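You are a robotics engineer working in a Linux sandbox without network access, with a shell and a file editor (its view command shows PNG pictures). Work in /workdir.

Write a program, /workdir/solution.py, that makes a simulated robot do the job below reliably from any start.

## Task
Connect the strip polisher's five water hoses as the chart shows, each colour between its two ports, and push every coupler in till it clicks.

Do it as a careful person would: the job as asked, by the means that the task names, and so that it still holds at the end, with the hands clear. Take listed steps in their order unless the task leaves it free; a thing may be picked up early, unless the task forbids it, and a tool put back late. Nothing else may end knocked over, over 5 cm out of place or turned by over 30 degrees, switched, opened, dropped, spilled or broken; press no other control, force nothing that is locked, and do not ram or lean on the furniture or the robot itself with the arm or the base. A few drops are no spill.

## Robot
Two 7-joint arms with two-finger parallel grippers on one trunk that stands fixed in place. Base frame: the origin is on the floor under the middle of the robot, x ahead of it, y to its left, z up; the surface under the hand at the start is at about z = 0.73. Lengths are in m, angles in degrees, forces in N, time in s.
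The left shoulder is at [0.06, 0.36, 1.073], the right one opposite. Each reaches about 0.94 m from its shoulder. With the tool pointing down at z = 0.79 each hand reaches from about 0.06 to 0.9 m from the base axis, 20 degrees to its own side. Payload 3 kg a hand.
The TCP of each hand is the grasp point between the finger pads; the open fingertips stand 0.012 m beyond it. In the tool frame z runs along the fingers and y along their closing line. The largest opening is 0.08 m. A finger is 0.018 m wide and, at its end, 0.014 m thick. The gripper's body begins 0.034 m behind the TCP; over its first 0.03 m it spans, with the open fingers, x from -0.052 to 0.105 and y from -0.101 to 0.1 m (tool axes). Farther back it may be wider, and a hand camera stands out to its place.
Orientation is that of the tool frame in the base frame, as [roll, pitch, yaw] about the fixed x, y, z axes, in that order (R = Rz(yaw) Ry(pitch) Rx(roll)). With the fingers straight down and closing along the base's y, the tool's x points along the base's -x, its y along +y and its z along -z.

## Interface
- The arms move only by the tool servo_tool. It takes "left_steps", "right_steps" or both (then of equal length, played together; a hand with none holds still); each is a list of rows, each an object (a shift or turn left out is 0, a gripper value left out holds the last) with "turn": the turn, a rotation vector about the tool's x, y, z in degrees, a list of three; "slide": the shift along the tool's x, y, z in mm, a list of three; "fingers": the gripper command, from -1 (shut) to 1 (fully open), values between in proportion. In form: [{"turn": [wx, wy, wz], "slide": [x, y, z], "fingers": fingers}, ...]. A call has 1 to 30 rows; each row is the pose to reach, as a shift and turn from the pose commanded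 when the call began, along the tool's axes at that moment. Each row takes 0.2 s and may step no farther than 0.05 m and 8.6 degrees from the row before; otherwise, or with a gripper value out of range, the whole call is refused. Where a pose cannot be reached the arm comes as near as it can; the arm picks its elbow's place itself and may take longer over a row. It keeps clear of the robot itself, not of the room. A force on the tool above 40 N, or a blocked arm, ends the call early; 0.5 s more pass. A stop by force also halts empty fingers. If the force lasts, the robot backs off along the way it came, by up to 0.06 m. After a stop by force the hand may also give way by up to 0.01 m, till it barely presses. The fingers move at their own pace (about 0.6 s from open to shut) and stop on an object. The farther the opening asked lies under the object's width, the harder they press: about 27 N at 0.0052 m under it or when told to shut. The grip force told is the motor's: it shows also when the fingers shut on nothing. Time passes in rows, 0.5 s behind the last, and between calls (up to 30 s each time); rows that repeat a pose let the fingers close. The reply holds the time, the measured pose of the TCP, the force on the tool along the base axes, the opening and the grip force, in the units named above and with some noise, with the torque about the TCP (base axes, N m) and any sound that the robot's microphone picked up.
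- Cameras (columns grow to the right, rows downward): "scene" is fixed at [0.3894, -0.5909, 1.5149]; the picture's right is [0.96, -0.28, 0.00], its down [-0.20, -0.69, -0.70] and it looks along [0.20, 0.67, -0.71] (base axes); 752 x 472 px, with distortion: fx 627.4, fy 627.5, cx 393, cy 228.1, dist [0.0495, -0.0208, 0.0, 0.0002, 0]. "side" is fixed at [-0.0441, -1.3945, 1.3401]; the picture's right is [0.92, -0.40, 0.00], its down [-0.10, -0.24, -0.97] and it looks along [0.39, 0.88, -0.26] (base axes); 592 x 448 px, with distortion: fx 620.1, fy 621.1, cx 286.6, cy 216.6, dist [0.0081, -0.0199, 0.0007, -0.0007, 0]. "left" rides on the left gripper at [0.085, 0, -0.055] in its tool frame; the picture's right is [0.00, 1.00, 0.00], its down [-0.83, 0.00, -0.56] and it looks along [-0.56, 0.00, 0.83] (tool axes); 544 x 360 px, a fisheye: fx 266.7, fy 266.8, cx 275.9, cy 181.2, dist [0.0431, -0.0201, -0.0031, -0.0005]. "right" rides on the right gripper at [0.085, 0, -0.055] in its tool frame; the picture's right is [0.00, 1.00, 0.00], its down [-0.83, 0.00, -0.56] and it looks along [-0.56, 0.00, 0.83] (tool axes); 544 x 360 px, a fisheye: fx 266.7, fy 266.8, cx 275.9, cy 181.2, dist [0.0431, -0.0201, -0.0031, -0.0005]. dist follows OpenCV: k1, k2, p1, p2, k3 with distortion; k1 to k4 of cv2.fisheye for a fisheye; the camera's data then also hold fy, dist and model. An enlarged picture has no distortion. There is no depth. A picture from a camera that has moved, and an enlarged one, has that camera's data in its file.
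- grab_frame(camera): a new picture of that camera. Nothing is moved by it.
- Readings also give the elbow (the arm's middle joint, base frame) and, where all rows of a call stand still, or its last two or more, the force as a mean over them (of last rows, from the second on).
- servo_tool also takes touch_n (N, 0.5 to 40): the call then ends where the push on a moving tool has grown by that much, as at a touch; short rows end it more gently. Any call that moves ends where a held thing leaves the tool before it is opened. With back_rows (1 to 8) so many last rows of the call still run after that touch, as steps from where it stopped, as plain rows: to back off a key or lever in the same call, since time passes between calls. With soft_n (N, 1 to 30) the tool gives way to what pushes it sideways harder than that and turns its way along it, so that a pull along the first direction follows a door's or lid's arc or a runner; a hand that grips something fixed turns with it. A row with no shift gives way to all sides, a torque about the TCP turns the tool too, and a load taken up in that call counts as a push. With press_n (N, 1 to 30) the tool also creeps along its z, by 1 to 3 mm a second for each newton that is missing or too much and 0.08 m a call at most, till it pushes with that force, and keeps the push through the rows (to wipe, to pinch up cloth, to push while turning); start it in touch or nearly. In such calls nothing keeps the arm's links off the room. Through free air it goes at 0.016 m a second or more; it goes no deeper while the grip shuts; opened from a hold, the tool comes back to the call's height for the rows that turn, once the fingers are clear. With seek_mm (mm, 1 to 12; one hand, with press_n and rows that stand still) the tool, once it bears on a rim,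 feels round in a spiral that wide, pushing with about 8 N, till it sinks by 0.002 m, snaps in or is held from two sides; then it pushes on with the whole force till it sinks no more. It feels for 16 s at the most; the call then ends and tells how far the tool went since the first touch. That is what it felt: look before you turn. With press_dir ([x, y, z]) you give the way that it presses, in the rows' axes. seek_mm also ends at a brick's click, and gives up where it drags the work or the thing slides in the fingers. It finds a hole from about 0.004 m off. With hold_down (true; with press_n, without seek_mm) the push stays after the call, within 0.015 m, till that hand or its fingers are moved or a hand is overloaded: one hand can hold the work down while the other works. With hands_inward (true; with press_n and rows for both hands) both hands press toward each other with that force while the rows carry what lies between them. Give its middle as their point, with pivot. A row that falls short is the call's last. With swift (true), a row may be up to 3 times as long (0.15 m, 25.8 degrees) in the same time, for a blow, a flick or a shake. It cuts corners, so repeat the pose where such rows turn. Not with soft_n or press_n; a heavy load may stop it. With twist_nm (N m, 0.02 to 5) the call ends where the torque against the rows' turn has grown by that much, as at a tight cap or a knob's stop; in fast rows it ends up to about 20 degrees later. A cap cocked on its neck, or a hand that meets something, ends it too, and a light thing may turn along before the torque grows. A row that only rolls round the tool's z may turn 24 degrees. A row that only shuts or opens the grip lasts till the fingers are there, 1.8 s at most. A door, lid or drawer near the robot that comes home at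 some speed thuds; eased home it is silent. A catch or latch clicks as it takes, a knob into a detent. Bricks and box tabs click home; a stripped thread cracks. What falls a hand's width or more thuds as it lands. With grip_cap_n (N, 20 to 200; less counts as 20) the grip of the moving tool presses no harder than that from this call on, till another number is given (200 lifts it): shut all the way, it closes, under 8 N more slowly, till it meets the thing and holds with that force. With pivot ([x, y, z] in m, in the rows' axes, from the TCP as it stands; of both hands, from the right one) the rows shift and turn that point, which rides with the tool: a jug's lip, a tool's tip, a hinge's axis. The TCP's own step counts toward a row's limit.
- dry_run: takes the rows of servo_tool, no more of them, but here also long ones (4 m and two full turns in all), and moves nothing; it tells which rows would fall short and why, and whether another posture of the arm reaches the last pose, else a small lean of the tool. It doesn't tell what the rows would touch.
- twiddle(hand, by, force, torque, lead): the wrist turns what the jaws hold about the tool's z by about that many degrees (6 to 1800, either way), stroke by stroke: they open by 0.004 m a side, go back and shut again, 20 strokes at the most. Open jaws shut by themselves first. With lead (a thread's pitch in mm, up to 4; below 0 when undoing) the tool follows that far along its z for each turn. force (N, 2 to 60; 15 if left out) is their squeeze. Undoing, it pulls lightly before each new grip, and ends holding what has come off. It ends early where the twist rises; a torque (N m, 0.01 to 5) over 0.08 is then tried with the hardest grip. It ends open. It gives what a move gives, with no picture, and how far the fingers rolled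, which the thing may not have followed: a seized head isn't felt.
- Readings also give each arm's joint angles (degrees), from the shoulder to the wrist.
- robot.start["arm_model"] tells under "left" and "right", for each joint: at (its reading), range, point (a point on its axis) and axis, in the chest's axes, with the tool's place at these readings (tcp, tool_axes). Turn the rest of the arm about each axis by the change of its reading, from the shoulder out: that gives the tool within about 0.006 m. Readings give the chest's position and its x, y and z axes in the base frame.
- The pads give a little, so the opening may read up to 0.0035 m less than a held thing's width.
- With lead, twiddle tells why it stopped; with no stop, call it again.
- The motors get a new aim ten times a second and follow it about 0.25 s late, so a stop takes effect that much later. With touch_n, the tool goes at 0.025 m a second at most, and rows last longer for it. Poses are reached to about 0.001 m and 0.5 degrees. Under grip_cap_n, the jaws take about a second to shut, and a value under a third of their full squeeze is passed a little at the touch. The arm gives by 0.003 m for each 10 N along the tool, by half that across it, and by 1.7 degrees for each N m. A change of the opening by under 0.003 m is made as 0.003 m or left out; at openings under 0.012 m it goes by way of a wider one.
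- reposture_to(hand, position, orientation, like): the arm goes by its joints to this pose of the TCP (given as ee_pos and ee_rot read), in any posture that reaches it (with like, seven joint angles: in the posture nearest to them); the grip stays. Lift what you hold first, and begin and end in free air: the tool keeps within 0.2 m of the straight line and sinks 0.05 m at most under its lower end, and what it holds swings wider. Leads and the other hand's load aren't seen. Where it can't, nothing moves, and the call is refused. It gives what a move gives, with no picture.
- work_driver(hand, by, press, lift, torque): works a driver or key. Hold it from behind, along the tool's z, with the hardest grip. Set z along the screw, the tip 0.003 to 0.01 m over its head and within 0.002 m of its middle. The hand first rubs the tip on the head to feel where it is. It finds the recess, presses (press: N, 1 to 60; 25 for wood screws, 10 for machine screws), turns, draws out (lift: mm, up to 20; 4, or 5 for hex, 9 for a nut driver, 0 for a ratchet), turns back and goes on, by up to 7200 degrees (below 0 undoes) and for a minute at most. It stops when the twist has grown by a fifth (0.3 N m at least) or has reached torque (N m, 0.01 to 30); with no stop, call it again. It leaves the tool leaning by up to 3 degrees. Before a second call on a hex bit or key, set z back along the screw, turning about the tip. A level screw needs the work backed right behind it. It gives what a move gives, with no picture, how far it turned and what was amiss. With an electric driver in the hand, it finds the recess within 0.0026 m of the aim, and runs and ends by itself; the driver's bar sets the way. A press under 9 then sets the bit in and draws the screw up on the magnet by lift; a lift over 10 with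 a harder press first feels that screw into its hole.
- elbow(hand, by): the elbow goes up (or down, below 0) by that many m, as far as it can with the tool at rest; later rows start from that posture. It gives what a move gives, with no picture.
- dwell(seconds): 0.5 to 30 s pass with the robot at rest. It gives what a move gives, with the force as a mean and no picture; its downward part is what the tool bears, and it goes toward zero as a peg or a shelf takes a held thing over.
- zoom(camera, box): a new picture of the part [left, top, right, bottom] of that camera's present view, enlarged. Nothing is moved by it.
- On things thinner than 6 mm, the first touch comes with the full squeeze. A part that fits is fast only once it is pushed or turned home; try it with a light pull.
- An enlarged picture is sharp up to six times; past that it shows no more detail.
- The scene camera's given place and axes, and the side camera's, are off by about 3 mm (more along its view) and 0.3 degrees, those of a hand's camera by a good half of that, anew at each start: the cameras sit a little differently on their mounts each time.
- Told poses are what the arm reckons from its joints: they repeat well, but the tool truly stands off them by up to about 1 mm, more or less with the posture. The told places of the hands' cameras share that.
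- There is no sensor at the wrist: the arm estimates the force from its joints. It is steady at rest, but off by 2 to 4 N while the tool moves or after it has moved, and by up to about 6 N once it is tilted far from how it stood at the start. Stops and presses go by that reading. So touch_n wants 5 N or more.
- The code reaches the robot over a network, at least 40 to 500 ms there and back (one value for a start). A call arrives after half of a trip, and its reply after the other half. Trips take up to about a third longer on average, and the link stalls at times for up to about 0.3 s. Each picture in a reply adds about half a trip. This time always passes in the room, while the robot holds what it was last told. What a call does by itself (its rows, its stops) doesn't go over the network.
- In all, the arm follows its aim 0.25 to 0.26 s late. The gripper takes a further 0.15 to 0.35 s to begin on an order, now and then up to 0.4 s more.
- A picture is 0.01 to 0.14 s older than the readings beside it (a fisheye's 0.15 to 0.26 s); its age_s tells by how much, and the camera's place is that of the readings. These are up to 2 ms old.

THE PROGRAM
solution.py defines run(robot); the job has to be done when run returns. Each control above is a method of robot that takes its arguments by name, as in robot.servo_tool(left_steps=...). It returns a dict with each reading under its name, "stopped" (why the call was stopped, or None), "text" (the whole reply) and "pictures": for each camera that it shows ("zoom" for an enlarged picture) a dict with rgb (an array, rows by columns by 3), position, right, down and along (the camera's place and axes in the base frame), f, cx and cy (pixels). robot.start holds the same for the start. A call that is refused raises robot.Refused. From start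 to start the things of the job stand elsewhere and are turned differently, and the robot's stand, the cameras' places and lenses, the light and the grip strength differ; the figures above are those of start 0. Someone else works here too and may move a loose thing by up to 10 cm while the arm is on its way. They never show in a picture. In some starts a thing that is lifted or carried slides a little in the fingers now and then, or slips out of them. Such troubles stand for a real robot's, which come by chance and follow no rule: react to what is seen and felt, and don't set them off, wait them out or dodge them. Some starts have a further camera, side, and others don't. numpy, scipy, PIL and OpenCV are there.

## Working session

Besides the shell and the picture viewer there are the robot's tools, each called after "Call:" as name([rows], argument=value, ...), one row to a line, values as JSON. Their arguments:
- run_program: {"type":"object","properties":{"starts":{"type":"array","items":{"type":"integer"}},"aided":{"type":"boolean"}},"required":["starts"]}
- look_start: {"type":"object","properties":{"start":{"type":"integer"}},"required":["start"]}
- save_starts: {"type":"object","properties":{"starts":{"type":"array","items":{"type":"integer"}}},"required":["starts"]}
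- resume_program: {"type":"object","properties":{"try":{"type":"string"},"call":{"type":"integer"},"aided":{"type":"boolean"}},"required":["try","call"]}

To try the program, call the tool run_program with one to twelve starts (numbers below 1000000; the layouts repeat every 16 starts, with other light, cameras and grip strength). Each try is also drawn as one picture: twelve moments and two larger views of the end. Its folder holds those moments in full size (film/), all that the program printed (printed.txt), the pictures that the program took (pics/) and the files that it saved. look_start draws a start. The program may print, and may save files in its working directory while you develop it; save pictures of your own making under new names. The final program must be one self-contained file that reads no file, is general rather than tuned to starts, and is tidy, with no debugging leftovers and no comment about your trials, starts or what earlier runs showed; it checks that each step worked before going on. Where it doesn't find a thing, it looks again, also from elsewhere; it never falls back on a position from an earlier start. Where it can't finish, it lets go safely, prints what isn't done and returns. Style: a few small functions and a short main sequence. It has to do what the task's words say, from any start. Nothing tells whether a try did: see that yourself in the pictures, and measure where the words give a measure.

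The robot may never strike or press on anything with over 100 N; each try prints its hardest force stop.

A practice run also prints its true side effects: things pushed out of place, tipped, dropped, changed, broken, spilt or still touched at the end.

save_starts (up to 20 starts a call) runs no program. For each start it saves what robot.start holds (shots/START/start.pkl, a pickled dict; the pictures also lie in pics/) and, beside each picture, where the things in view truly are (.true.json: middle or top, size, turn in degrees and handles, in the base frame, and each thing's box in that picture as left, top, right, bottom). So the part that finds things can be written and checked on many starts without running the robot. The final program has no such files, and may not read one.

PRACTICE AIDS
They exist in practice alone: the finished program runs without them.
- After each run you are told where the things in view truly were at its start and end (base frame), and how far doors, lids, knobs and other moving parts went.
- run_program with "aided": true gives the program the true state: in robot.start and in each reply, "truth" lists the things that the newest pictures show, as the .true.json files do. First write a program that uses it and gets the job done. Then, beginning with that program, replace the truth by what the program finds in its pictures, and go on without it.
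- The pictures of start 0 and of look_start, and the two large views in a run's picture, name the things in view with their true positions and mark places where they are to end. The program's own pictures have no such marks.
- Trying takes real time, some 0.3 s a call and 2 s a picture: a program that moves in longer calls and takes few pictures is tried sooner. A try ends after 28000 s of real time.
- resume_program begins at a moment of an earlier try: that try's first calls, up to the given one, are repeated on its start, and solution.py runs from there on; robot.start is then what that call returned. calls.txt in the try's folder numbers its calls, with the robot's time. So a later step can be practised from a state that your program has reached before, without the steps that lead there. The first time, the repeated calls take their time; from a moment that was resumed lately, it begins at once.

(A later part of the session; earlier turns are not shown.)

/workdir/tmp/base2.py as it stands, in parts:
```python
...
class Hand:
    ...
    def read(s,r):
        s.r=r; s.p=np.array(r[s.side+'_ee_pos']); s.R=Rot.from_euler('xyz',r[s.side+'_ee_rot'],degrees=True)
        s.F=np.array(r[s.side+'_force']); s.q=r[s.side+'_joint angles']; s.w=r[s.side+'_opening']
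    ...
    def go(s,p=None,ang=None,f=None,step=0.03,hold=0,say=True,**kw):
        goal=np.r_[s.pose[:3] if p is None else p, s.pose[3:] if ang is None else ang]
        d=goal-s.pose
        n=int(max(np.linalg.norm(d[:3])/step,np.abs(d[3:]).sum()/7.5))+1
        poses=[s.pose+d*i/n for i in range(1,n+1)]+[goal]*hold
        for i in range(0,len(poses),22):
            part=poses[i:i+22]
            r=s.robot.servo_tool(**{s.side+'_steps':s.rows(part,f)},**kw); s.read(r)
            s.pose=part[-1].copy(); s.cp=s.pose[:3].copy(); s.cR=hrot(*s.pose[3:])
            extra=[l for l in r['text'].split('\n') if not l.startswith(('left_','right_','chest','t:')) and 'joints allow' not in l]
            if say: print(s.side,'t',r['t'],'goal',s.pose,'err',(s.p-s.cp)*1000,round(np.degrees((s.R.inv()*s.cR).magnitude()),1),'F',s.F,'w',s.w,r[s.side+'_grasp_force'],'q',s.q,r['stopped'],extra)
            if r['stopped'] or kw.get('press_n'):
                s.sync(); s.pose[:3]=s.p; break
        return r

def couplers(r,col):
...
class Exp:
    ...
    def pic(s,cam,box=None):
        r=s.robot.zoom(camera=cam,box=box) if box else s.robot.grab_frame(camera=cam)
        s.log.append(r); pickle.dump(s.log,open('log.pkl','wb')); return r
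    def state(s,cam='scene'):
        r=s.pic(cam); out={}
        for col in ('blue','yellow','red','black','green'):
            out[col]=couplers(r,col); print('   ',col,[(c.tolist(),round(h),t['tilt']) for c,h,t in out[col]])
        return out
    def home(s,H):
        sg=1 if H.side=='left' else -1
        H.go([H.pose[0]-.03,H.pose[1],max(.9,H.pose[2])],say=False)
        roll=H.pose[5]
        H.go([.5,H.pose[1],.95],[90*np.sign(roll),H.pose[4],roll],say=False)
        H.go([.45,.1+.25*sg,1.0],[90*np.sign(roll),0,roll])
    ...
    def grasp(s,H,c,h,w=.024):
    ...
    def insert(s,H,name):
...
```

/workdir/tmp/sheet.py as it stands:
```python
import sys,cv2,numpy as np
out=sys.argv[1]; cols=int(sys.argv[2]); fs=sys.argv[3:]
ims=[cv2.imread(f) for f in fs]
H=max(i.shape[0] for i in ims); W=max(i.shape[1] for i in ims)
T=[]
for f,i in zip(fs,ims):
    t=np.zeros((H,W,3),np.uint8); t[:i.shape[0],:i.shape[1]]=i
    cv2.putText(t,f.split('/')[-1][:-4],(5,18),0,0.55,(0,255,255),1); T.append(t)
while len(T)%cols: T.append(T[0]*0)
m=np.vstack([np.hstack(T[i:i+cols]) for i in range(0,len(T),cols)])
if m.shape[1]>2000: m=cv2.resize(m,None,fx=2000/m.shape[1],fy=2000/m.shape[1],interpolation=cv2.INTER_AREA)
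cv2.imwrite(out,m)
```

Call:
run_program(starts=[0], aided=true)

```text
start 0: the program ran to its end; ended at 136 s after 72 calls; force stops 0; side effects: none; picture: runs/005_start0/film.png
truly, at the start (base frame, m): blue hose middle [0.618, 0.231, 0.734]; blue coupler middle [0.613, 0.388, 0.738], turned -5.0 degrees; blue coupler middle [0.623, 0.074, 0.738], turned -4.0 degrees; yellow hose middle [0.587, 0.096, 0.735]; yellow coupler middle [0.574, 0.368, 0.738], turned 7.0 degrees; yellow coupler middle [0.577, -0.176, 0.738], turned 19.0 degrees; red hose middle [0.587, 0.036, 0.734]; red coupler middle [0.554, 0.286, 0.738], turned 0.0 degrees; red coupler middle [0.627, -0.213, 0.738], turned 6.0 degrees; black hose middle [0.509, 0.159, 0.734]; black coupler middle [0.539, 0.44, 0.738], turned -7.0 degrees; black coupler middle [0.479, -0.123, 0.738], turned -8.0 degrees; green hose middle [0.428, 0.065, 0.734]; green coupler middle [0.42, 0.247, 0.738], turned -2.0 degrees; green coupler middle [0.438, -0.117, 0.738], turned -3.0 degrees
truly, at the end (base frame, m): blue hose middle [0.563, 0.3, 0.734]; blue coupler middle [0.596, 0.454, 0.738], turned -17.0 degrees; blue coupler middle [0.541, 0.144, 0.738], turned -5.0 degrees; yellow hose middle [0.54, 0.097, 0.742]; yellow coupler middle [0.548, 0.368, 0.74], turned -20.0 degrees; yellow coupler middle [0.567, -0.173, 0.738], turned -169.0 degrees; red hose middle [0.556, 0.034, 0.734]; red coupler middle [0.535, 0.282, 0.738], turned -180.0 degrees; red coupler middle [0.628, -0.207, 0.738], turned 18.0 degrees; black hose middle [0.507, 0.159, 0.734]; black coupler middle [0.539, 0.44, 0.738], turned -12.0 degrees; black coupler middle [0.479, -0.123, 0.738], turned -8.0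 degrees; green hose middle [0.428, 0.065, 0.734]; green coupler middle [0.42, 0.247, 0.738], turned -2.0 degrees; green coupler middle [0.438, -0.117, 0.738], turned -3.0 degrees; slotted rail middle [0.433, 0.72, 0.742], turned -89.0 degrees
0.1 -1.4] w 0.0257 0.0 q [1.5, -22.3, 0.1, 153.4, -0.2, 48.8, 1.8] None []
left t 100.2 goal [   0.45      0.35      1.      -53.5135    0.     -107.027 ] err [-2.1 -0.3 -0.4] 0.4 F [-0.5 -0.1 -0.5] w 0.0257 0.0 q [-7.1, -22.7, 8.7, 153.6, 4.7, 48.6, 51.5] None []
left t 103.8 goal [   0.45    0.35    1.    -90.      0.   -180.  ] err [-2.1  0.1 -0.8] 0.3 F [ 1.2  0.5 -1.2] w 0.0257 0.1 q [-13.2, -23.1, 15.0, 153.5, 7.6, 48.9, 85.6] None []
left t 108.1 goal [   0.5424    0.152     0.8065  -92.6026   35.     -180.    ] err [-0.7633 -0.2917  0.2   ] 0.3 F [ 1.7 -0.5  0.4] w 0.0229 0.0 q [-35.1, 38.3, 50.7, 135.3, 22.5, 15.6, 73.3] None []
left t 110.5 goal [   0.5424    0.152     0.7425  -92.6026   35.     -180.    ] err [-1.0633 -0.4917 12.9   ] 0.4 F [-0.2 -0.9  1.4] w 0.0229 0.5 q [-30.5, 45.9, 45.3, 132.5, 21.1, 11.2, 70.7] stopped in row 1 (left hand): the force on the tool changed by as much as was asked; the commanded pose now lies on the row's line, as far along as the tool got ["stopped in row 1 (left hand): the force on the tool changed by as much as was asked; the commanded pose now lies on the row's line, as far along as the tool got"]
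left t 113.4 goal [   0.5413    0.1515    0.7564  -92.6026   35.     -180.    ] err [0.2 0.7 4.3] 0.3 F [ 0.5  1.3 13.2] w 0.0 21.2 q [-31.6, 45.6, 46.2, 132.9, 21.5, 11.3, 70.7] None []
left t 120.6 goal [   0.5875    0.294     0.81      0.       35.     -180.    ] err [-0.4  1.2 -1.2] 0.7 F [ 0.4 -1.7 -0.4] w 0.0 21.0 q [64.6, 40.3, -47.1, 128.8, 136.5, 14.9, 79.1] None []
left t 121.9 goal [   0.6425    0.294     0.79      0.       35.     -180.    ] err [-0.4  0.8 -1.3] 0.4 F [-2.7  1.2  0.2] w 0.0 21.1 q [55.6, 46.7, -40.9, 118.0, 129.6, 13.7, 85.8] None []
left t 125.7 goal [   0.6695    0.294     0.79      0.       35.     -180.    ] err [-5.4  0.4 -0.6] 0.5 F [-17.6  -1.    3. ] w 0.0 21.8 q [51.8, 47.6, -38.2, 114.2, 124.1, 12.2, 89.8] None []
left t 135.4 goal [   0.45    0.35    1.    -90.      0.   -180.  ] err [-0.4  1.6 -1.4] 0.4 F [ 1.  -0.2 -0.3] w 0.0259 0.1 q [28.9, -24.6, -28.3, 152.9, -14.4, 50.0, 102.3] None []
    blue [([0.596, 0.454, 0.738], 75, 90), ([0.541, 0.144, 0.738], -95, 90)]
    yellow [([0.548, 0.368, 0.74], 82, 78), ([0.567, -0.173, 0.738], -80, 90)]
    red [([0.535, 0.282, 0.738], 85, 90), ([0.628, -0.207, 0.738], -69, 90)]
    black [([0.539, 0.44, 0.738], 80, 90), ([0.479, -0.123, 0.738], -95, 90)]
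    green [([0.42, 0.247, 0.738], 93, 90), ([0.438, -0.117, 0.738], -87, 90)]
```

```bash
cd /workdir; d=$(ls -d runs/* | tail -1); cat $d/printed.txt | cut -c1-250; python3 tmp/sheet.py tmp/a.png 3 $(ls $d/pics/*.png | grep -v 000_)
```

```text
left t 5.0 goal [  0.4483   0.3183   1.031   53.5135   0.     107.027 ] err [-0.4973 -0.3568 -0.1135] 0.1 F [-0.3 -0.1  0. ] w 0.0799 0.1 q [12.1, -24.9, -5.9, 150.4, -3.0, 54.6, -44.9] None []
left t 8.6 goal [  0.45   0.35   1.    90.     0.   180.  ] err [ 0.  -0.3 -0.4] 0.1 F [0.5 0.4 2.5] w 0.0799 0.1 q [16.3, -22.6, -15.1, 152.8, -7.5, 49.4, -82.8] None []
right t 13.7 goal [   0.529    -0.1589    1.0459  -53.5135    0.     -107.027 ] err [-0.373   0.7919  0.1676] 0.1 F [-0.9 -0.5  0.2] w 0.0799 0.1 q [16.1, -4.8, 7.1, 128.1, 0.7, 56.7, -30.6] None []
right t 17.3 goal [   0.45   -0.2     1.    -90.      0.   -180.  ] err [-0.5  0.1  0.3] 0.2 F [0.1 0.8 0.6] w 0.0799 0.1 q [19.1, -16.3, 3.3, 147.7, 1.2, 48.6, -68.8] None []
left t 23.1 goal [  0.607   0.35    0.8     0.     40.    180.   ] err [-0.4  0.3  0. ] 0.1 F [-0.9  0.5  0.7] w 0.0 20.7 q [-19.0, 29.7, 16.8, 123.7, -164.1, 12.8, -24.0] None []
left t 25.9 goal [  0.637   0.35    0.742   0.     40.    180.   ] err [-0.6  0.7  6.3] 0.3 F [-4.3  1.4  3.4] w 0.0 20.6 q [-27.9, 42.3, 24.4, 116.5, -158.2, 17.3, -38.6] stopped in row 1 (left hand): the force on the tool changed by as much as was 
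left t 29.8 goal [  0.56     0.35     0.7498   0.      40.     180.    ] err [ 1.  -0.2  0.2] 0.3 F [1.2 0.8 0.4] w 0.0 20.9 q [-33.1, 35.4, 28.4, 131.5, -163.9, 23.9, -32.2] None []
left t 37.3 goal [  0.45   0.35   1.    90.     0.   180.  ] err [ 2.7 -1.3  1.5] 0.4 F [ 1.2 -0.5 -0.2] w 0.0 21.1 q [-11.9, -22.0, 13.7, 152.1, 6.4, 49.9, -93.3] None []
    blue [([0.551, 0.388, 0.738], 100, 90), ([0.624, 0.082, 0.738], -74, 90)]
    yellow [([0.539, 0.363, 0.738], 108, 91), ([0.577, -0.176, 0.738], -92, 90)]
    red [([0.548, 0.285, 0.738], 95, 90), ([0.627, -0.213, 0.738], -85, 90)]
    black [([0.539, 0.44, 0.738], 80, 90), ([0.479, -0.122, 0.738], -95, 90)]
    green [([0.42, 0.247, 0.738], 93, 90), ([0.438, -0.117, 0.738], -87, 90)]
left t 43.8 goal [  0.615   0.1     0.8     0.     40.    180.   ] err [ 1.4 -1.6 -0.1] 0.3 F [ 0.3  0.4 -2.1] w 0.0 21.1 q [-1.3, 37.0, 25.7, 117.7, -116.8, 27.1, -55.0] None []
left t 46.4 goal [  0.645   0.1     0.742   0.     40.    180.   ] err [ 1.3 -0.7  2.5] 0.5 F [-0.4  0.3  2.5] w 0.0 20.8 q [0.1, 47.7, 23.5, 108.3, -121.2, 27.9, -54.0] stopped in row 1 (left hand): the force on the tool changed by as much as was as
left t 49.6 goal [  0.56    0.1     0.746   0.     40.    180.   ] err [1.  0.5 2.9] 0.4 F [7.3 1.7 8.5] w 0.0 21.1 q [0.8, 39.5, 25.9, 123.7, -128.1, 33.8, -41.3] None []
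left t 57.9 goal [  0.45   0.35   1.    90.     0.   180.  ] err [ 0.7 -0.5  0.7] 0.5 F [0.6 1.  0.2] w 0.0 20.9 q [-4.6, -22.2, 6.2, 153.1, 3.4, 48.7, -91.5] None []
    blue [([0.558, 0.394, 0.738], 92, 90), ([0.549, 0.079, 0.738], -93, 90)]
    yellow [([0.544, 0.365, 0.738], 95, 90), ([0.578, -0.175, 0.738], -77, 90)]
    red [([0.536, 0.282, 0.738], 85, 90), ([0.628, -0.207, 0.738], -72, 90)]
    black [([0.539, 0.44, 0.738], 80, 90), ([0.479, -0.122, 0.738], -95, 90)]
    green [([0.42, 0.247, 0.738], 93, 90), ([0.438, -0.117, 0.738], -87, 90)]
left t 61.9 goal [  0.5583   0.386    0.8065  92.4896  35.     180.    ] err [ 0.2525 -0.1076  0.6   ] 0.2 F [ 1.3 -0.2  2.7] w 0.0239 0.1 q [12.3, 24.8, -7.4, 129.7, -50.2, 43.2, -39.4] None []
left t 64.5 goal [  0.5583   0.386    0.7425  92.4896  35.     180.    ] err [ 1.2525  0.5924 10.    ] 0.3 F [0.2 0.1 4.4] w 0.0241 0.6 q [12.6, 33.2, -8.3, 126.4, -53.0, 39.2, -34.9] stopped in row 1 (left hand): the force on the tool changed by as 
left t 67.1 goal [  0.5596   0.3866   0.7535  92.4896  35.     180.    ] err [-0.2 -0.2  1.1] 0.3 F [1.8 2.1 3.7] w 0.0148 27.3 q [12.7, 32.9, -8.4, 126.8, -53.4, 38.9, -34.5] None []
left t 71.7 goal [  0.5875   0.384    0.81     0.      35.     180.    ] err [-0.6  0.2  0.3] 0.4 F [ 1.6 -0.3 -0.3] w 0.0148 27.0 q [-24.7, 27.8, 17.7, 124.2, -162.6, 6.0, -29.3] None []
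left t 72.9 goal [  0.6425   0.384    0.79     0.      35.     180.    ] err [-0.9 -0.5  0.3] 0.4 F [-1.4  1.   1.4] w 0.0148 27.3 q [-25.0, 37.0, 17.2, 113.5, -149.1, 4.4, -45.9] None []
left t 76.8 goal [  0.6695   0.384    0.79     0.      35.     180.    ] err [-8.1 -0.4  0.2] 0.6 F [-19.2   0.7   1.9] w 0.0148 26.6 q [-22.2, 39.3, 13.9, 108.9, -142.4, 1.3, -51.8] None []
left t 86.2 goal [  0.45   0.35   1.    90.     0.   180.  ] err [-1.9 -0.4 -0.9] 0.2 F [-0.2  0.6  0.2] w 0.0257 0.0 q [16.3, -23.1, -15.0, 153.5, -7.8, 48.9, -82.6] None []
    blue [([0.596, 0.454, 0.738], 77, 90), ([0.542, 0.144, 0.738], -93, 90)]
    yellow [([0.55, 0.368, 0.74], 82, 78), ([0.576, -0.172, 0.738], -77, 90)]
    red [([0.535, 0.282, 0.738], 85, 90), ([0.628, -0.207, 0.738], -72, 90)]
    black [([0.539, 0.44, 0.738], 80, 90), ([0.479, -0.123, 0.738], -95, 90)]
    green [([0.42, 0.247, 0.738], 93, 90), ([0.438, -0.117, 0.738], -87, 90)]
left t 91.6 goal [ 0.45    0.35    1.     36.4865  0.     72.973 ] err [-1.8 -0.3 -0.5] 0.3 F [1.3 2.5 0.7] w 0.0257 0.1 q [7.5, -22.4, -6.0, 153.4, -3.2, 48.8, -32.7] None []
left t 95.2 goal [0.45 0.35 1.   0.   0.   0.  ] err [-1.2 -0.4 -0.3] 0.2 F [ 1.1 -0.1 -1.4] w 0.0257 0.0 q [1.5, -22.3, 0.1, 153.4, -0.2, 48.8, 1.8] None []
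left t 100.2 goal [   0.45      0.35      1.      -53.5135    0.     -107.027 ] err [-2.1 -0.3 -0.4] 0.4 F [-0.5 -0.1 -0.5] w 0.0257 0.0 q [-7.1, -22.7, 8.7, 153.6, 4.7, 48.6, 51.5] None []
left t 103.8 goal [   0.45    0.35    1.    -90.      0.   -180.  ] err [-2.1  0.1 -0.8] 0.3 F [ 1.2  0.5 -1.2] w 0.0257 0.1 q [-13.2, -23.1, 15.0, 153.5, 7.6, 48.9, 85.6] None []
left t 108.1 goal [   0.5424    0.152     0.8065  -92.6026   35.     -180.    ] err [-0.7633 -0.2917  0.2   ] 0.3 F [ 1.7 -0.5  0.4] w 0.0229 0.0 q [-35.1, 38.3, 50.7, 135.3, 22.5, 15.6, 73.3] None []
left t 110.5 goal [   0.5424    0.152     0.7425  -92.6026   35.     -180.    ] err [-1.0633 -0.4917 12.9   ] 0.4 F [-0.2 -0.9  1.4] w 0.0229 0.5 q [-30.5, 45.9, 45.3, 132.5, 21.1, 11.2, 70.7] stopped in row 1 (left hand): the force on the tool chang
left t 113.4 goal [   0.5413    0.1515    0.7564  -92.6026   35.     -180.    ] err [0.2 0.7 4.3] 0.3 F [ 0.5  1.3 13.2] w 0.0 21.2 q [-31.6, 45.6, 46.2, 132.9, 21.5, 11.3, 70.7] None []
left t 120.6 goal [   0.5875    0.294     0.81      0.       35.     -180.    ] err [-0.4  1.2 -1.2] 0.7 F [ 0.4 -1.7 -0.4] w 0.0 21.0 q [64.6, 40.3, -47.1, 128.8, 136.5, 14.9, 79.1] None []
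left t 121.9 goal [   0.6425    0.294     0.79      0.       35.     -180.    ] err [-0.4  0.8 -1.3] 0.4 F [-2.7  1.2  0.2] w 0.0 21.1 q [55.6, 46.7, -40.9, 118.0, 129.6, 13.7, 85.8] None []
left t 125.7 goal [   0.6695    0.294     0.79      0.       35.     -180.    ] err [-5.4  0.4 -0.6] 0.5 F [-17.6  -1.    3. ] w 0.0 21.8 q [51.8, 47.6, -38.2, 114.2, 124.1, 12.2, 89.8] None []
left t 135.4 goal [   0.45    0.35    1.    -90.      0.   -180.  ] err [-0.4  1.6 -1.4] 0.4 F [ 1.  -0.2 -0.3] w 0.0259 0.1 q [28.9, -24.6, -28.3, 152.9, -14.4, 50.0, 102.3] None []
    blue [([0.596, 0.454, 0.738], 75, 90), ([0.541, 0.144, 0.738], -95, 90)]
    yellow [([0.548, 0.368, 0.74], 82, 78), ([0.567, -0.173, 0.738], -80, 90)]
    red [([0.535, 0.282, 0.738], 85, 90), ([0.628, -0.207, 0.738], -69, 90)]
    black [([0.539, 0.44, 0.738], 80, 90), ([0.479, -0.123, 0.738], -95, 90)]
    green [([0.42, 0.247, 0.738], 93, 90), ([0.438, -0.117, 0.738], -87, 90)]
```

View /workdir/tmp/a.png

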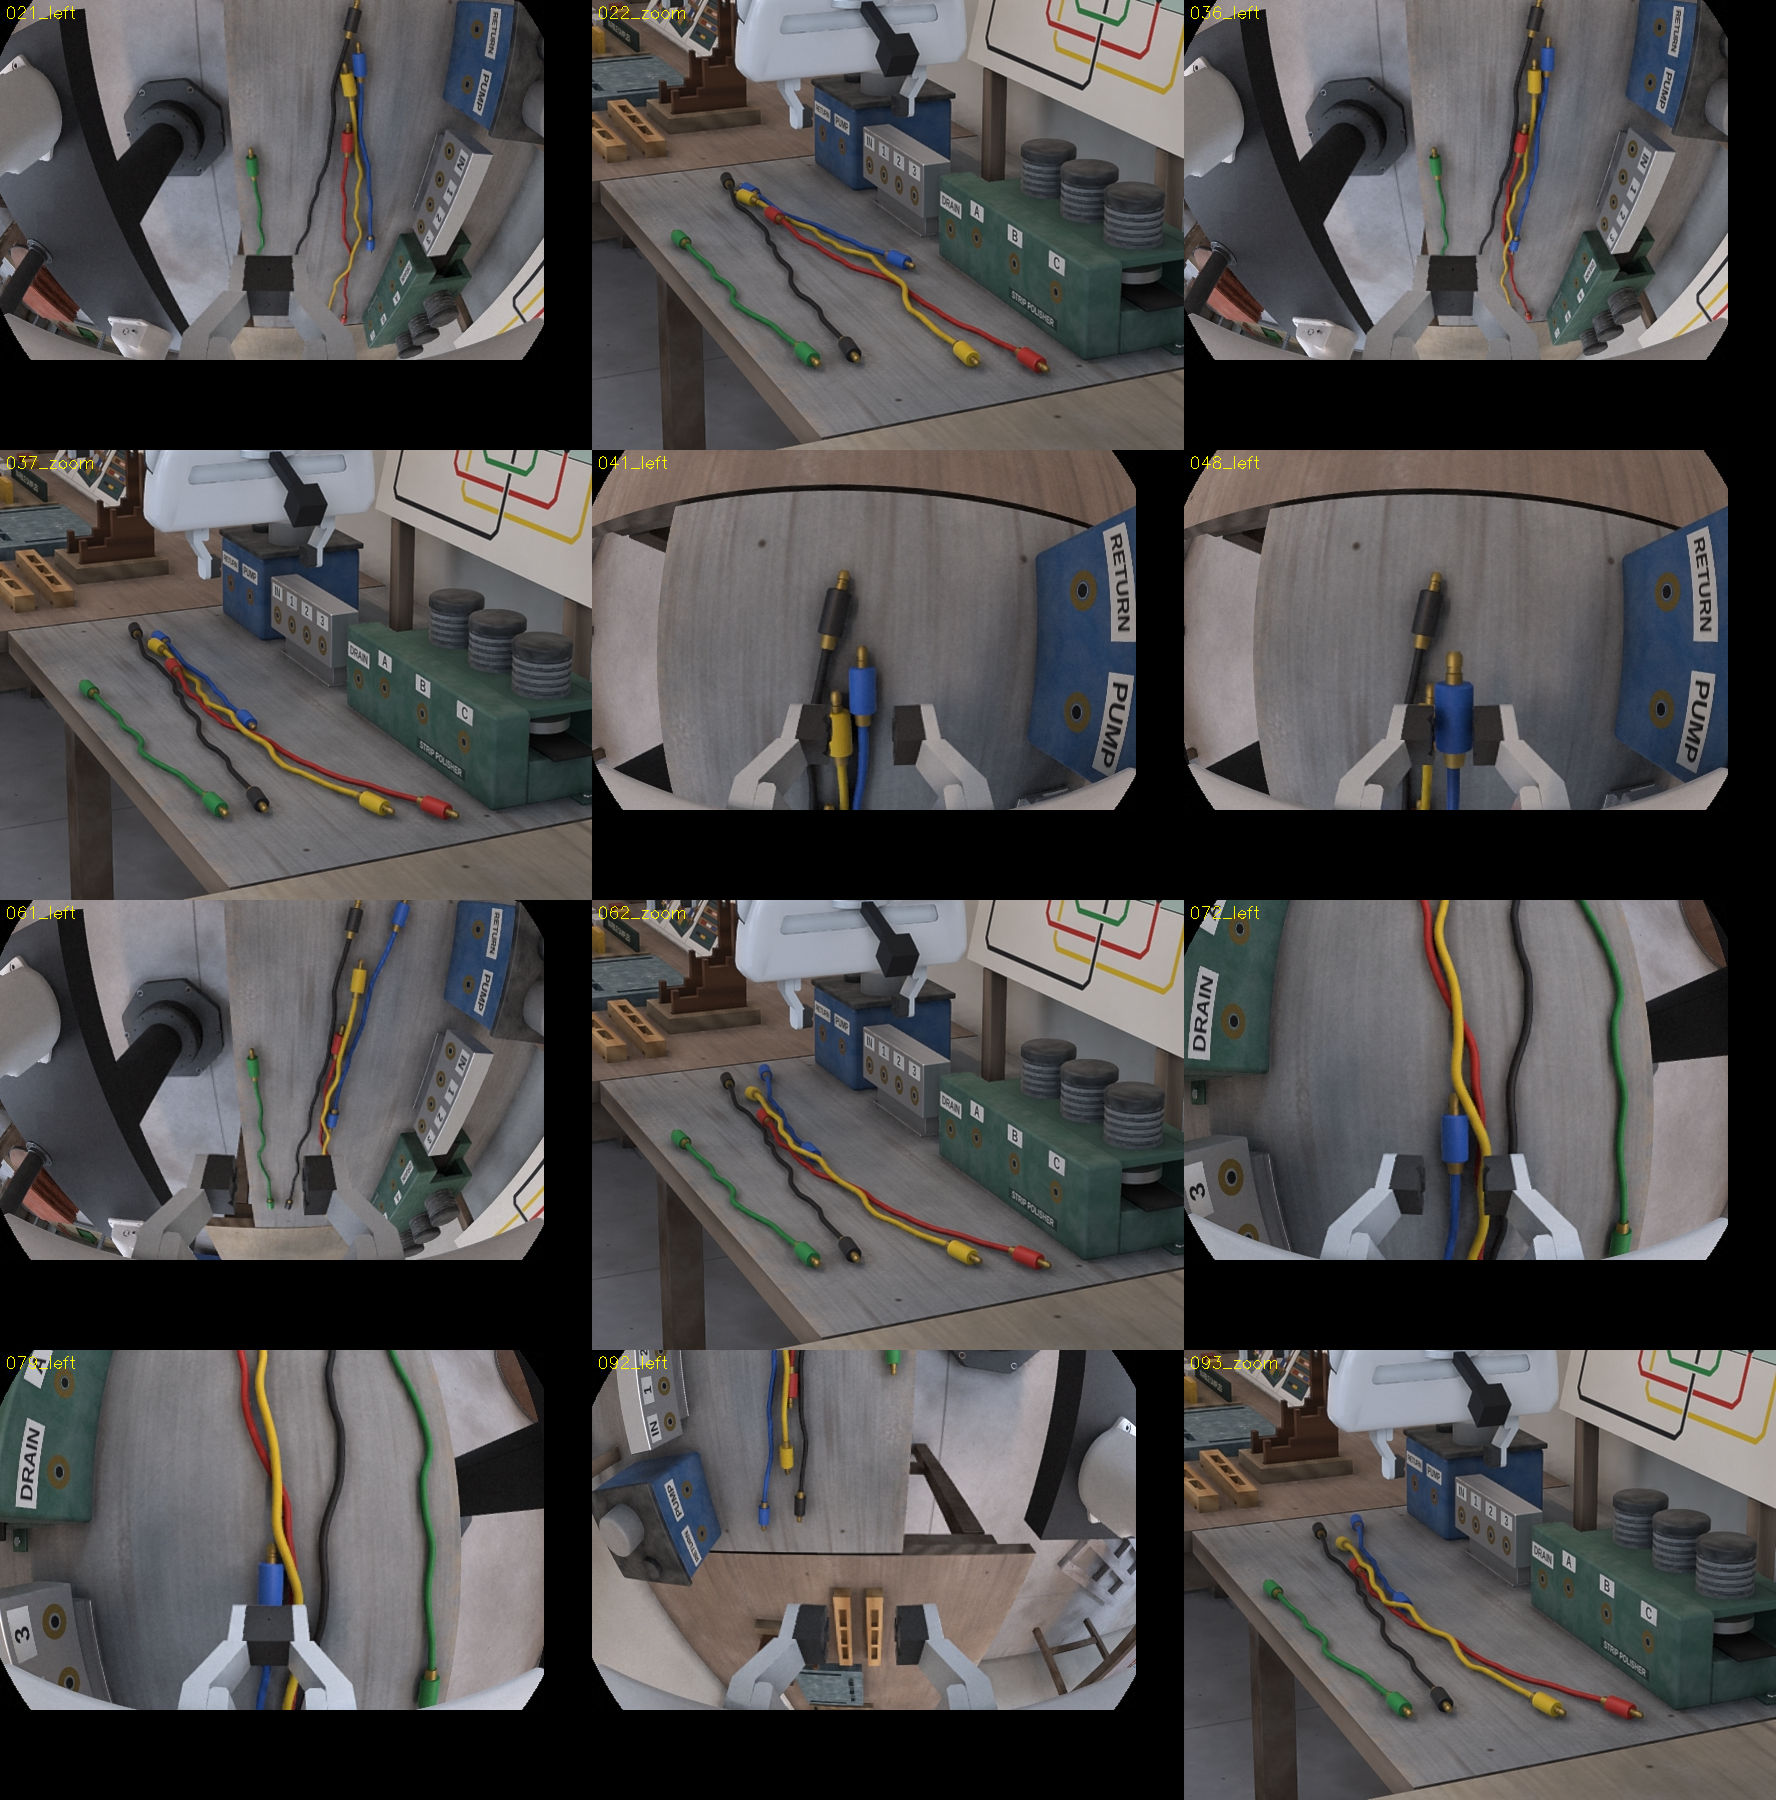

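```bash
cd /workdir; python3 - <<'E'
s=open('tmp/base2.py').read()
s=s.replace("r['stopped'],extra)","(r['stopped'] or '')[:60],[e for e in extra if not e.startswith('stopped')])")
s+='''
def topview(E,H):
    sg=1 if H.side=='left' else -1
    H.go([.5,H.pose[1],.95],say=False); H.go([.5,.13+.1*sg,1.0],[0,35,H.pose[5]],say=False)
    S=E.state(H.side); return S
'''
open('tmp/base2.py','w').write(s)
E
cat tmp/base2.py > solution.py; cat >> solution.py <<'E'

def run(robot):
    E=Exp(robot,(0,0.005)); L,R=E.L,E.R
    L.go([.45,.35,1.0],[90,0,180],say=False); R.go([.45,-.25,1.0],[-90,0,-180],say=False)
    S={c:couplers(robot.start,c) for c in ('blue','yellow','red','black','green')}
    def job(H,col,i,port):
        nonlocal S
        c,h,_=S[col][i]
        E.grasp(H,c,h); E.insert(H,port)
        S=topview(E,H); E.pic('scene',[120,200,700,470]); E.home(H)
    job(L,'yellow',0,'P2')
    job(L,'red',0,'P1')
    job(R,'red',-1,'B')
    job(R,'black',-1,'DRAIN')
    job(L,'black',0,'RETURN')
    job(L,'green',0,'P3')
    job(R,'green',-1,'A')
E
```

```text
(no output)
```

Call:
run_program(starts=[6], aided=true)

```text
start 6: the program crashed; ended at 57 s after 30 calls; force stops 1, the hardest at 40 N; side effects: none; picture: runs/006_start6/film.png
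truly, at the start (base frame, m): blue hose middle [0.622, 0.192, 0.734]; blue coupler middle [0.619, 0.349, 0.738], turned -6.0 degrees; blue coupler middle [0.624, 0.034, 0.738], turned -5.0 degrees; yellow hose middle [0.595, 0.143, 0.734]; yellow coupler middle [0.572, 0.414, 0.738], turned -2.0 degrees; yellow coupler middle [0.616, -0.129, 0.738], turned -1.0 degrees; red hose middle [0.536, 0.137, 0.734]; red coupler middle [0.528, 0.39, 0.738], turned -1.0 degrees; red coupler middle [0.542, -0.115, 0.738], turned 0.0 degrees; black hose middle [0.491, 0.15, 0.734]; black coupler middle [0.476, 0.432, 0.738], turned -3.0 degrees; black coupler middle [0.505, -0.133, 0.738], turned -2.0 degrees; green hose middle [0.433, 0.156, 0.734]; green coupler middle [0.444, 0.338, 0.738], turned -8.0 degrees; green coupler middle [0.425, -0.026, 0.738], turned -9.0 degrees
truly, at the end (base frame, m): blue hose middle [0.622, 0.192, 0.734]; blue coupler middle [0.619, 0.349, 0.738], turned -6.0 degrees; blue coupler middle [0.624, 0.034, 0.738], turned -5.0 degrees; yellow hose middle [0.557, 0.046, 0.746]; yellow coupler middle [0.666, 0.208, 0.782], turned 16.0 degrees; yellow coupler middle [0.644, -0.185, 0.739], turned -142.0 degrees; red hose middle [0.535, 0.137, 0.734]; red coupler middle [0.528, 0.39, 0.738], turned 0.0 degrees; red coupler middle [0.542, -0.115, 0.738], turned 1.0 degrees; black hose middle [0.491, 0.15, 0.734]; black coupler middle [0.476, 0.432, 0.738], turned -1.0 degrees; black coupler middle [0.505, -0.133, 0.738], turned -1.0 degrees; green hose middle [0.433, 0.156, 0.734]; green coupler middle [0.444, 0.338, 0.738], turned -8.0 degrees; green coupler middle [0.425, -0.026, 0.738], turned -9.0 degrees
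rr [ 0.2  0.6 -0.3] 0.3 F [ 0.2 -0.1 -0.4] w 0.0153 27.9 q [26.5, 38.1, -24.0, 124.7, -38.2, 33.3, -43.7]  []
left t 32.6 goal [  0.5875   0.211    0.81     0.      35.     180.    ] err [ 0.7  0.6 -0.5] 0.4 F [-1.4  1.7  1. ] w 0.0153 27.8 q [26.4, 28.7, -14.1, 121.4, -140.1, 4.2, -24.2]  []
left t 34.3 goal [  0.6425   0.211    0.79     0.      35.     180.    ] err [ 0.2  0.3 -0.6] 0.1 F [0.  0.1 2. ] w 0.0153 28.0 q [24.1, 37.9, -14.3, 109.1, -137.4, 0.2, -27.2]  []
left t 38.3 goal [  0.6695   0.211    0.79     0.      35.     180.    ] err [-10.4  -2.6   0.1] 0.8 F [-29.4  -2.2   5.8] w 0.0153 28.0 q [26.3, 40.9, -17.9, 104.5, -133.7, -4.0, -29.4]  ['heard: snap']
    blue [([0.619, 0.349, 0.738], 90, 90), ([0.624, 0.034, 0.738], -90, 90)]
    yellow [([0.666, 0.208, 0.782], -3, 91), ([0.644, -0.185, 0.739], -52, 90)]
    red [([0.528, 0.39, 0.738], 90, 90), ([0.542, -0.115, 0.738], -88, 90)]
    black [([0.476, 0.432, 0.738], 92, 90), ([0.505, -0.133, 0.738], -88, 90)]
    green [([0.444, 0.338, 0.738], 87, 90), ([0.425, -0.026, 0.738], -93, 90)]
left t 50.8 goal [  0.45   0.35   1.    90.     0.   180.  ] err [  33.7 -111.   -18.7] 62.7 F [-1.3  2.5  0.2] w 0.0262 0.1 q [102.5, 36.0, -86.7, 125.4, -164.3, -32.6, 47.4]  ['left hand out of reach, approached as far as the arm can: row 1 (row 1: joint 5, 6 at its end (1 is at the shoulder); short by 0.019 m and 5.0 degrees)']
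left t 54.5 goal [  0.528    0.382    0.8065  90.      35.     180.    ] err [ 110.8 -131.7   33. ] 62.5 F [-0.5  0.   0.3] w 0.0232 0.0 q [87.2, 92.9, -78.2, 104.5, -137.0, -19.8, 59.4]  []
Traceback (most recent call last):
  File "solution.py", line 113, in run
    job(L,'red',0,'P1')
    ~~~^^^^^^^^^^^^^^^^
  File "solution.py", line 110, in job
    E.grasp(H,c,h); E.insert(H,port)
    ~~~~~~~^^^^^^^
  File "solution.py", line 85, in grasp
    H.go(g-[0,0,.004],touch_n=5)
    ~~~~^^^^^^^^^^^^^^^^^^^^^^^^
  File "solution.py", line 31, in go
    r=s.robot.servo_tool(**{s.side+'_steps':s.rows(part,f)},**kw); s.read(r)
Refused: row 1 steps farther than a row can; nothing moved
```

```bash
cd /workdir; d=$(ls -d runs/* | tail -1); cat $d/printed.txt | grep -v "^    " | cut -c1-230; python3 tmp/sheet.py tmp/a.png 3 $(ls $d/pics/*.png | grep -v 000_ | head -21)
```

```text
left t 21.7 goal [  0.5727   0.406    0.8065  95.1944  35.     180.    ] err [-0.5243 -0.3329 -0.1   ] 0.2 F [-1.1  0.7  1.3] w 0.0241 0.0 q [27.8, 28.7, -25.1, 128.0, -38.0, 38.7, -47.6]  []
left t 25.1 goal [  0.5727   0.406    0.7425  95.1944  35.     180.    ] err [-0.0243 -0.5329  3.1   ] 0.3 F [ 0.2 -0.6  0.1] w 0.0241 0.1 q [26.3, 38.1, -23.8, 124.7, -38.2, 33.1, -44.1] stopped in row 1 (left hand): the force on
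left t 28.1 goal [  0.5727   0.4055   0.7466  95.1944  35.     180.    ] err [ 0.2  0.6 -0.3] 0.3 F [ 0.2 -0.1 -0.4] w 0.0153 27.9 q [26.5, 38.1, -24.0, 124.7, -38.2, 33.3, -43.7]  []
left t 32.6 goal [  0.5875   0.211    0.81     0.      35.     180.    ] err [ 0.7  0.6 -0.5] 0.4 F [-1.4  1.7  1. ] w 0.0153 27.8 q [26.4, 28.7, -14.1, 121.4, -140.1, 4.2, -24.2]  []
left t 34.3 goal [  0.6425   0.211    0.79     0.      35.     180.    ] err [ 0.2  0.3 -0.6] 0.1 F [0.  0.1 2. ] w 0.0153 28.0 q [24.1, 37.9, -14.3, 109.1, -137.4, 0.2, -27.2]  []
left t 38.3 goal [  0.6695   0.211    0.79     0.      35.     180.    ] err [-10.4  -2.6   0.1] 0.8 F [-29.4  -2.2   5.8] w 0.0153 28.0 q [26.3, 40.9, -17.9, 104.5, -133.7, -4.0, -29.4]  ['heard: snap']
left t 50.8 goal [  0.45   0.35   1.    90.     0.   180.  ] err [  33.7 -111.   -18.7] 62.7 F [-1.3  2.5  0.2] w 0.0262 0.1 q [102.5, 36.0, -86.7, 125.4, -164.3, -32.6, 47.4]  ['left hand out of reach, approached as far as the ar
left t 54.5 goal [  0.528    0.382    0.8065  90.      35.     180.    ] err [ 110.8 -131.7   33. ] 62.5 F [-0.5  0.   0.3] w 0.0232 0.0 q [87.2, 92.9, -78.2, 104.5, -137.0, -19.8, 59.4]  []
Traceback (most recent call last):
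  File "solution.py", line 113, in run
  File "solution.py", line 110, in job
  File "solution.py", line 85, in grasp
  File "solution.py", line 31, in go
Refused: row 1 steps farther than a row can; nothing moved
```

View /workdir/tmp/a.png

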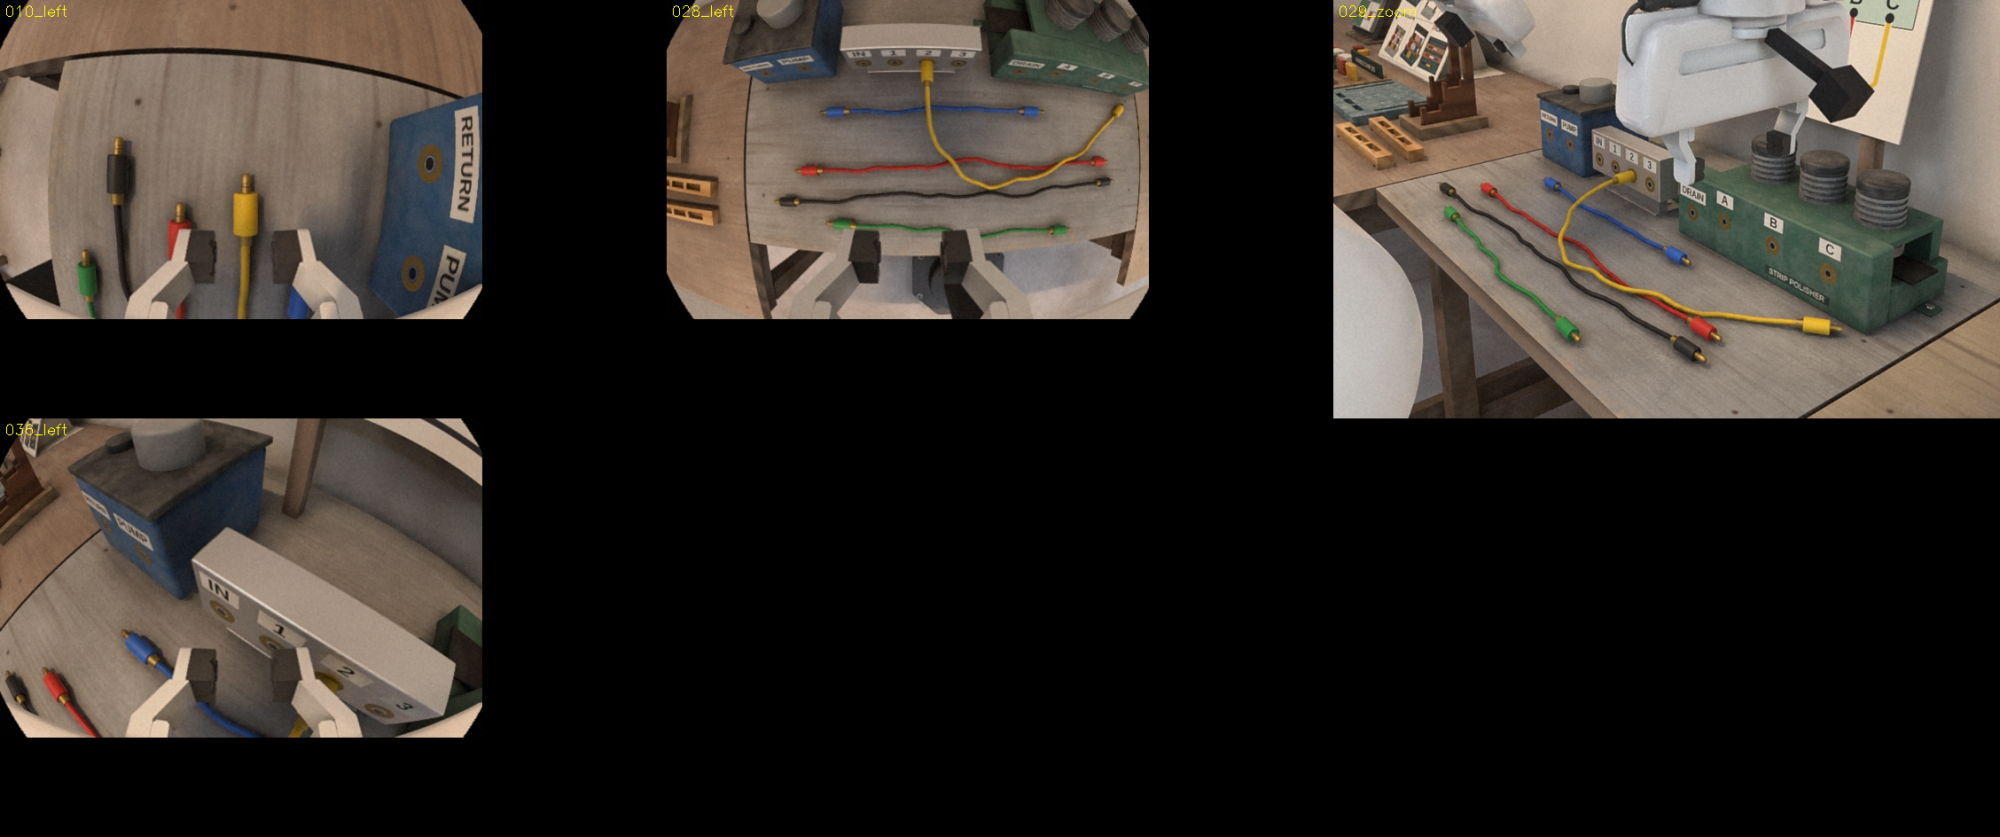

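```bash
cd /workdir; cat > tmp/kin.py <<'E'
import numpy as np,pickle
from scipy.spatial.transform import Rotation as Rot
from scipy.optimize import least_squares
np.set_printoptions(precision=1,suppress=True,linewidth=200)
d=pickle.load(open('/workdir/shots/0/start.pkl','rb'))
def fk(side,q):
    m=d['arm_model'][side]; p=np.array(m['tcp']); R=Rot.from_matrix(np.array(m['tool_axes']).T)
    for i in range(6,-1,-1):
        r=Rot.from_rotvec(np.array(m['axis'][i])*(q[i]-m['at'][i]),degrees=True); o=np.array(m['point'][i])
        p=o+r.apply(p-o); R=r*R
    return p+[0,0,1.073],R
def hrot(h,t,roll=180): return Rot.from_euler('ZYZ',[h,180-t,roll],degrees=True)
def ik(side,p,R,q0,w=1e-3):
    rng=np.array(d['arm_model'][side]['range'])
    def res(q):
        a,b=fk(side,q); return np.r_[(a-p)*100,(b.inv()*R).as_rotvec()*20,(q-q0)*w]
    s=least_squares(res,np.clip(q0,rng[:,0]+1,rng[:,1]-1),bounds=rng.T)
    return s.x,np.linalg.norm(s.fun[:6])
if __name__=='__main__':
    print(fk('left',[26.3, 40.9, -17.9, 104.5, -133.7, -4.0, -29.4])[0]*1000)
    for side,sg in (('left',1),('right',-1)):
      for x,y,z in ((.55,.4,.75),(.42,.25,.75),(.66,.45,.79),(.76,.54,.79),(.66,.16,.79),(.76,.38,.79)) if sg>0 else ((.55,-.15,.75),(.42,-.05,.75),(.66,-.2,.79),(.76,.16,.78),(.66,.0,.78)):
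        for br in (1,-1):
            q=np.array([0,20,0,120,0,70,0.]); out=[]
            for h in range(180,-31,-15):
                q,e=ik(side,np.array([x,y,z]),hrot(br*h,35),q)
                if h in (180,90,45,0,-30): out.append(f'{br*h}:{q.round().astype(int)}{"" if e<.05 else "!!%.2f"%e}')
            print(side,x,y,' '.join(out))
E
python3 tmp/kin.py
```

```text
[659.  208.8 789.2]
left 0.55 0.4 180:[ -2  41  -2 108  -1  66  -3] 90:[  8  32  -6 129 -59  38 -33] 45:[   6   30  -10  132 -114   20  -25] 0:[ -41   36   29  129 -164   16  -39] -30:[ -61   52   42  121 -164   -1  -83]
left 0.55 0.4 -180:[ -2  41  -2 108  -1  66  -3] -90:[-13  33   1 126  53  43  31] -45:[-14  30   7 133 101  24  29] 0:[  8  31 -10 129 164  16  18] 30:[ 51  49 -42 124 164   6  73]
left 0.42 0.25 180:[  7  29   6 134   6  52   8] 90:[ 22  25   3 143 -52  43 -16] 45:[  24   22   -1  149 -100   32  -15] 0:[  16   21    1  150 -157   27   -7] -30:[ -62   48   53  150 -164   26  -73]
left 0.42 0.25 -180:[  7  29   6 134   6  52   8] -90:[ -7  23  16 148  83  28  17] -45:[  1  22  12 149 145  25   2] 0:[ 98  50 -52 149 164  24  79] 30:[ 92  52 -46 137 164  -1 106]
left 0.66 0.45 180:[-5 54 -3 76 -2 85 -7] 90:[  1  38  -3 110 -52  44 -50] 45:[ -2  35  -9 117 -91  15 -55] 0:[ -33   42   18  106 -149   -1  -53] -30:[ -45   54   31   93 -164  -19  -74]
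left 0.66 0.45 -180:[-5 54 -3 76 -2 85 -7] -90:[-13  41  -4 103  45  57  42] -45:[-11  35   0 117  77  29  55] 0:[  4  37  -7 112 130   6  51] 30:[ 24  47 -26 102 155  -7  64]
left 0.76 0.54 180:[-10  80  -8  27   0 100 -14]!!3.24 90:[ -8  97  54   6 -90  92 -86]!!5.84 45:[ -12   98   64    6  -90   77 -131]!!11.66 0:[ -21   99   86    6  -74   71 -201]!!12.89 -30:[ -78   99   77   93  -90   44 -198]
left 0.76 0.54 -180:[-10  80  -8  27   0 100 -14]!!3.24 -90:[-21  95 -37   6  69 100  64]!!1.74 -45:[-21  97 -56   6  91  87 100]!!8.14 0:[-20  99 -40   7  77  68 119]!!15.40 30:[  7  54 -13  92  90  -7 119]!!1.48
left 0.66 0.16 180:[12 59  5 67  5 88 15] 90:[ 21  47   6  91 -40  66 -39] 45:[ 19  38   4 110 -68  38 -56] 0:[  12   38    2  110 -109    9  -60] -30:[  -6   45   17  101 -138   -4  -68]
left 0.66 0.16 -180:[12 59  5 67  5 88 15] -90:[  7  39   7 108  54  38  57] -45:[ 10  39  13 111  97   7  59] 0:[ 45  48 -20  97 147  -9  67] 30:[ 48  60 -24  78 158 -32  85]
left 0.76 0.38 180:[ -1  80  -1  27   0 104  -2]!!2.01 90:[  6  96  55   6 -90 100 -76]!!5.47 45:[   4   97   58    6  -90   85 -116]!!11.83 0:[  -6   98   91    6  -90   75 -180]!!14.96 -30:[  -9   99  105    6  -90   81 -209]!!13.93
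left 0.76 0.38 -180:[ -1  80  -1  27   0 104  -2]!!2.01 -90:[ -9  96 -57   6  91 101  73]!!5.00 -45:[ -7  97 -59   6  91  86 112]!!11.41 0:[ 47  63 -50 100 110  27 108] 30:[  3  61  10  72 118 -33  85]
right 0.55 -0.15 180:[ 13  46   7 100   6  68  15] 90:[  3  35  16 126  69  26  41] 45:[ 18  35   7 123 138  13  22] 0:[ 70  49 -37 116 164   3  66] -30:[ 69  58 -35 102 164 -20  95]
right 0.55 -0.15 -180:[ 13  46   7 100   6  68  15] -90:[ 24  40   7 112 -42  57 -27] -45:[ 25  34   3 124 -77  36 -37] 0:[  17   34    4  125 -131   18  -32] 30:[  -8   40   25  120 -164   11  -40]
right 0.42 -0.05 180:[ 21  38  14 118  13  56  24] 90:[ 11  32  27 134 102  15  22] 45:[ 58  30 -13 133 164  18  20] 0:[100  53 -42 121 164  -4  90] -30:[ 88  57 -33 106 164 -28 112]
right 0.42 -0.05 -180:[ 21  38  14 118  13  56  24] -90:[ 35  37  13 118 -37  59 -15] -45:[ 37  31  11 130 -69  44 -27] 0:[  34   29    7  136 -116   28  -28] 30:[  24   30   13  134 -154   20  -23]
right 0.66 -0.2 180:[10 57  4 71  4 87 12] 90:[  4  38   5 109  54  40  54] 45:[  7  37  12 114  95  10  57] 0:[ 42  45 -20 101 149  -6  61] -30:[ 48  57 -28  85 162 -27  81]
right 0.66 -0.2 -180:[10 57  4 71  4 87 12] -90:[ 18  44   6  96 -42  62 -40] -45:[ 16  37   3 113 -71  34 -55] 0:[   7   38    3  111 -117    8  -56] 30:[ -13   45   21  102 -145   -5  -66]
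right 0.76 0.16 180:[27 83 19 27  0 76 35]!!11.99 90:[ 24  89  33  27   0  48 110]!!1.41 45:[ 59  80 -40  55  90  28 119]!!2.90 0:[ 35  84  32  35  94 -33  85]!!9.57 -30:[ 45  81   5  35 121 -33 106]!!13.74
right 0.76 0.16 -180:[27 83 19 27  0 76 35]!!11.99 -90:[ 49  84 -26  27   0  73 -50]!!10.38 -45:[ 52  88 -35  27   0  60 -86]!!4.80 0:[  45   93  -28   19    1   44 -128] 30:[  37   99    2    9   -8   38 -169]!!0.70
right 0.66 0.0 180:[ 22  82  16  27   0 101  29]!!0.89 90:[ 24  98 -55   6  90  90 100]!!9.65 45:[ 25  99 -37   7  74  72 119]!!16.82 0:[ 39  63   5  68 125 -33  84] -30:[ 57  69 -27  63 164 -33  90]!!4.21
right 0.66 0.0 -180:[ 22  82  16  27   0 101  29]!!0.89 -90:[ 37  95  30   6 -57 105 -50]!!1.05 -45:[ 38  97  54   6 -90  95 -85]!!7.21 0:[  34   98   63    6  -89   80 -129]!!13.16 30:[  28   99   81    6  -83   73 -176]!!14.89
```

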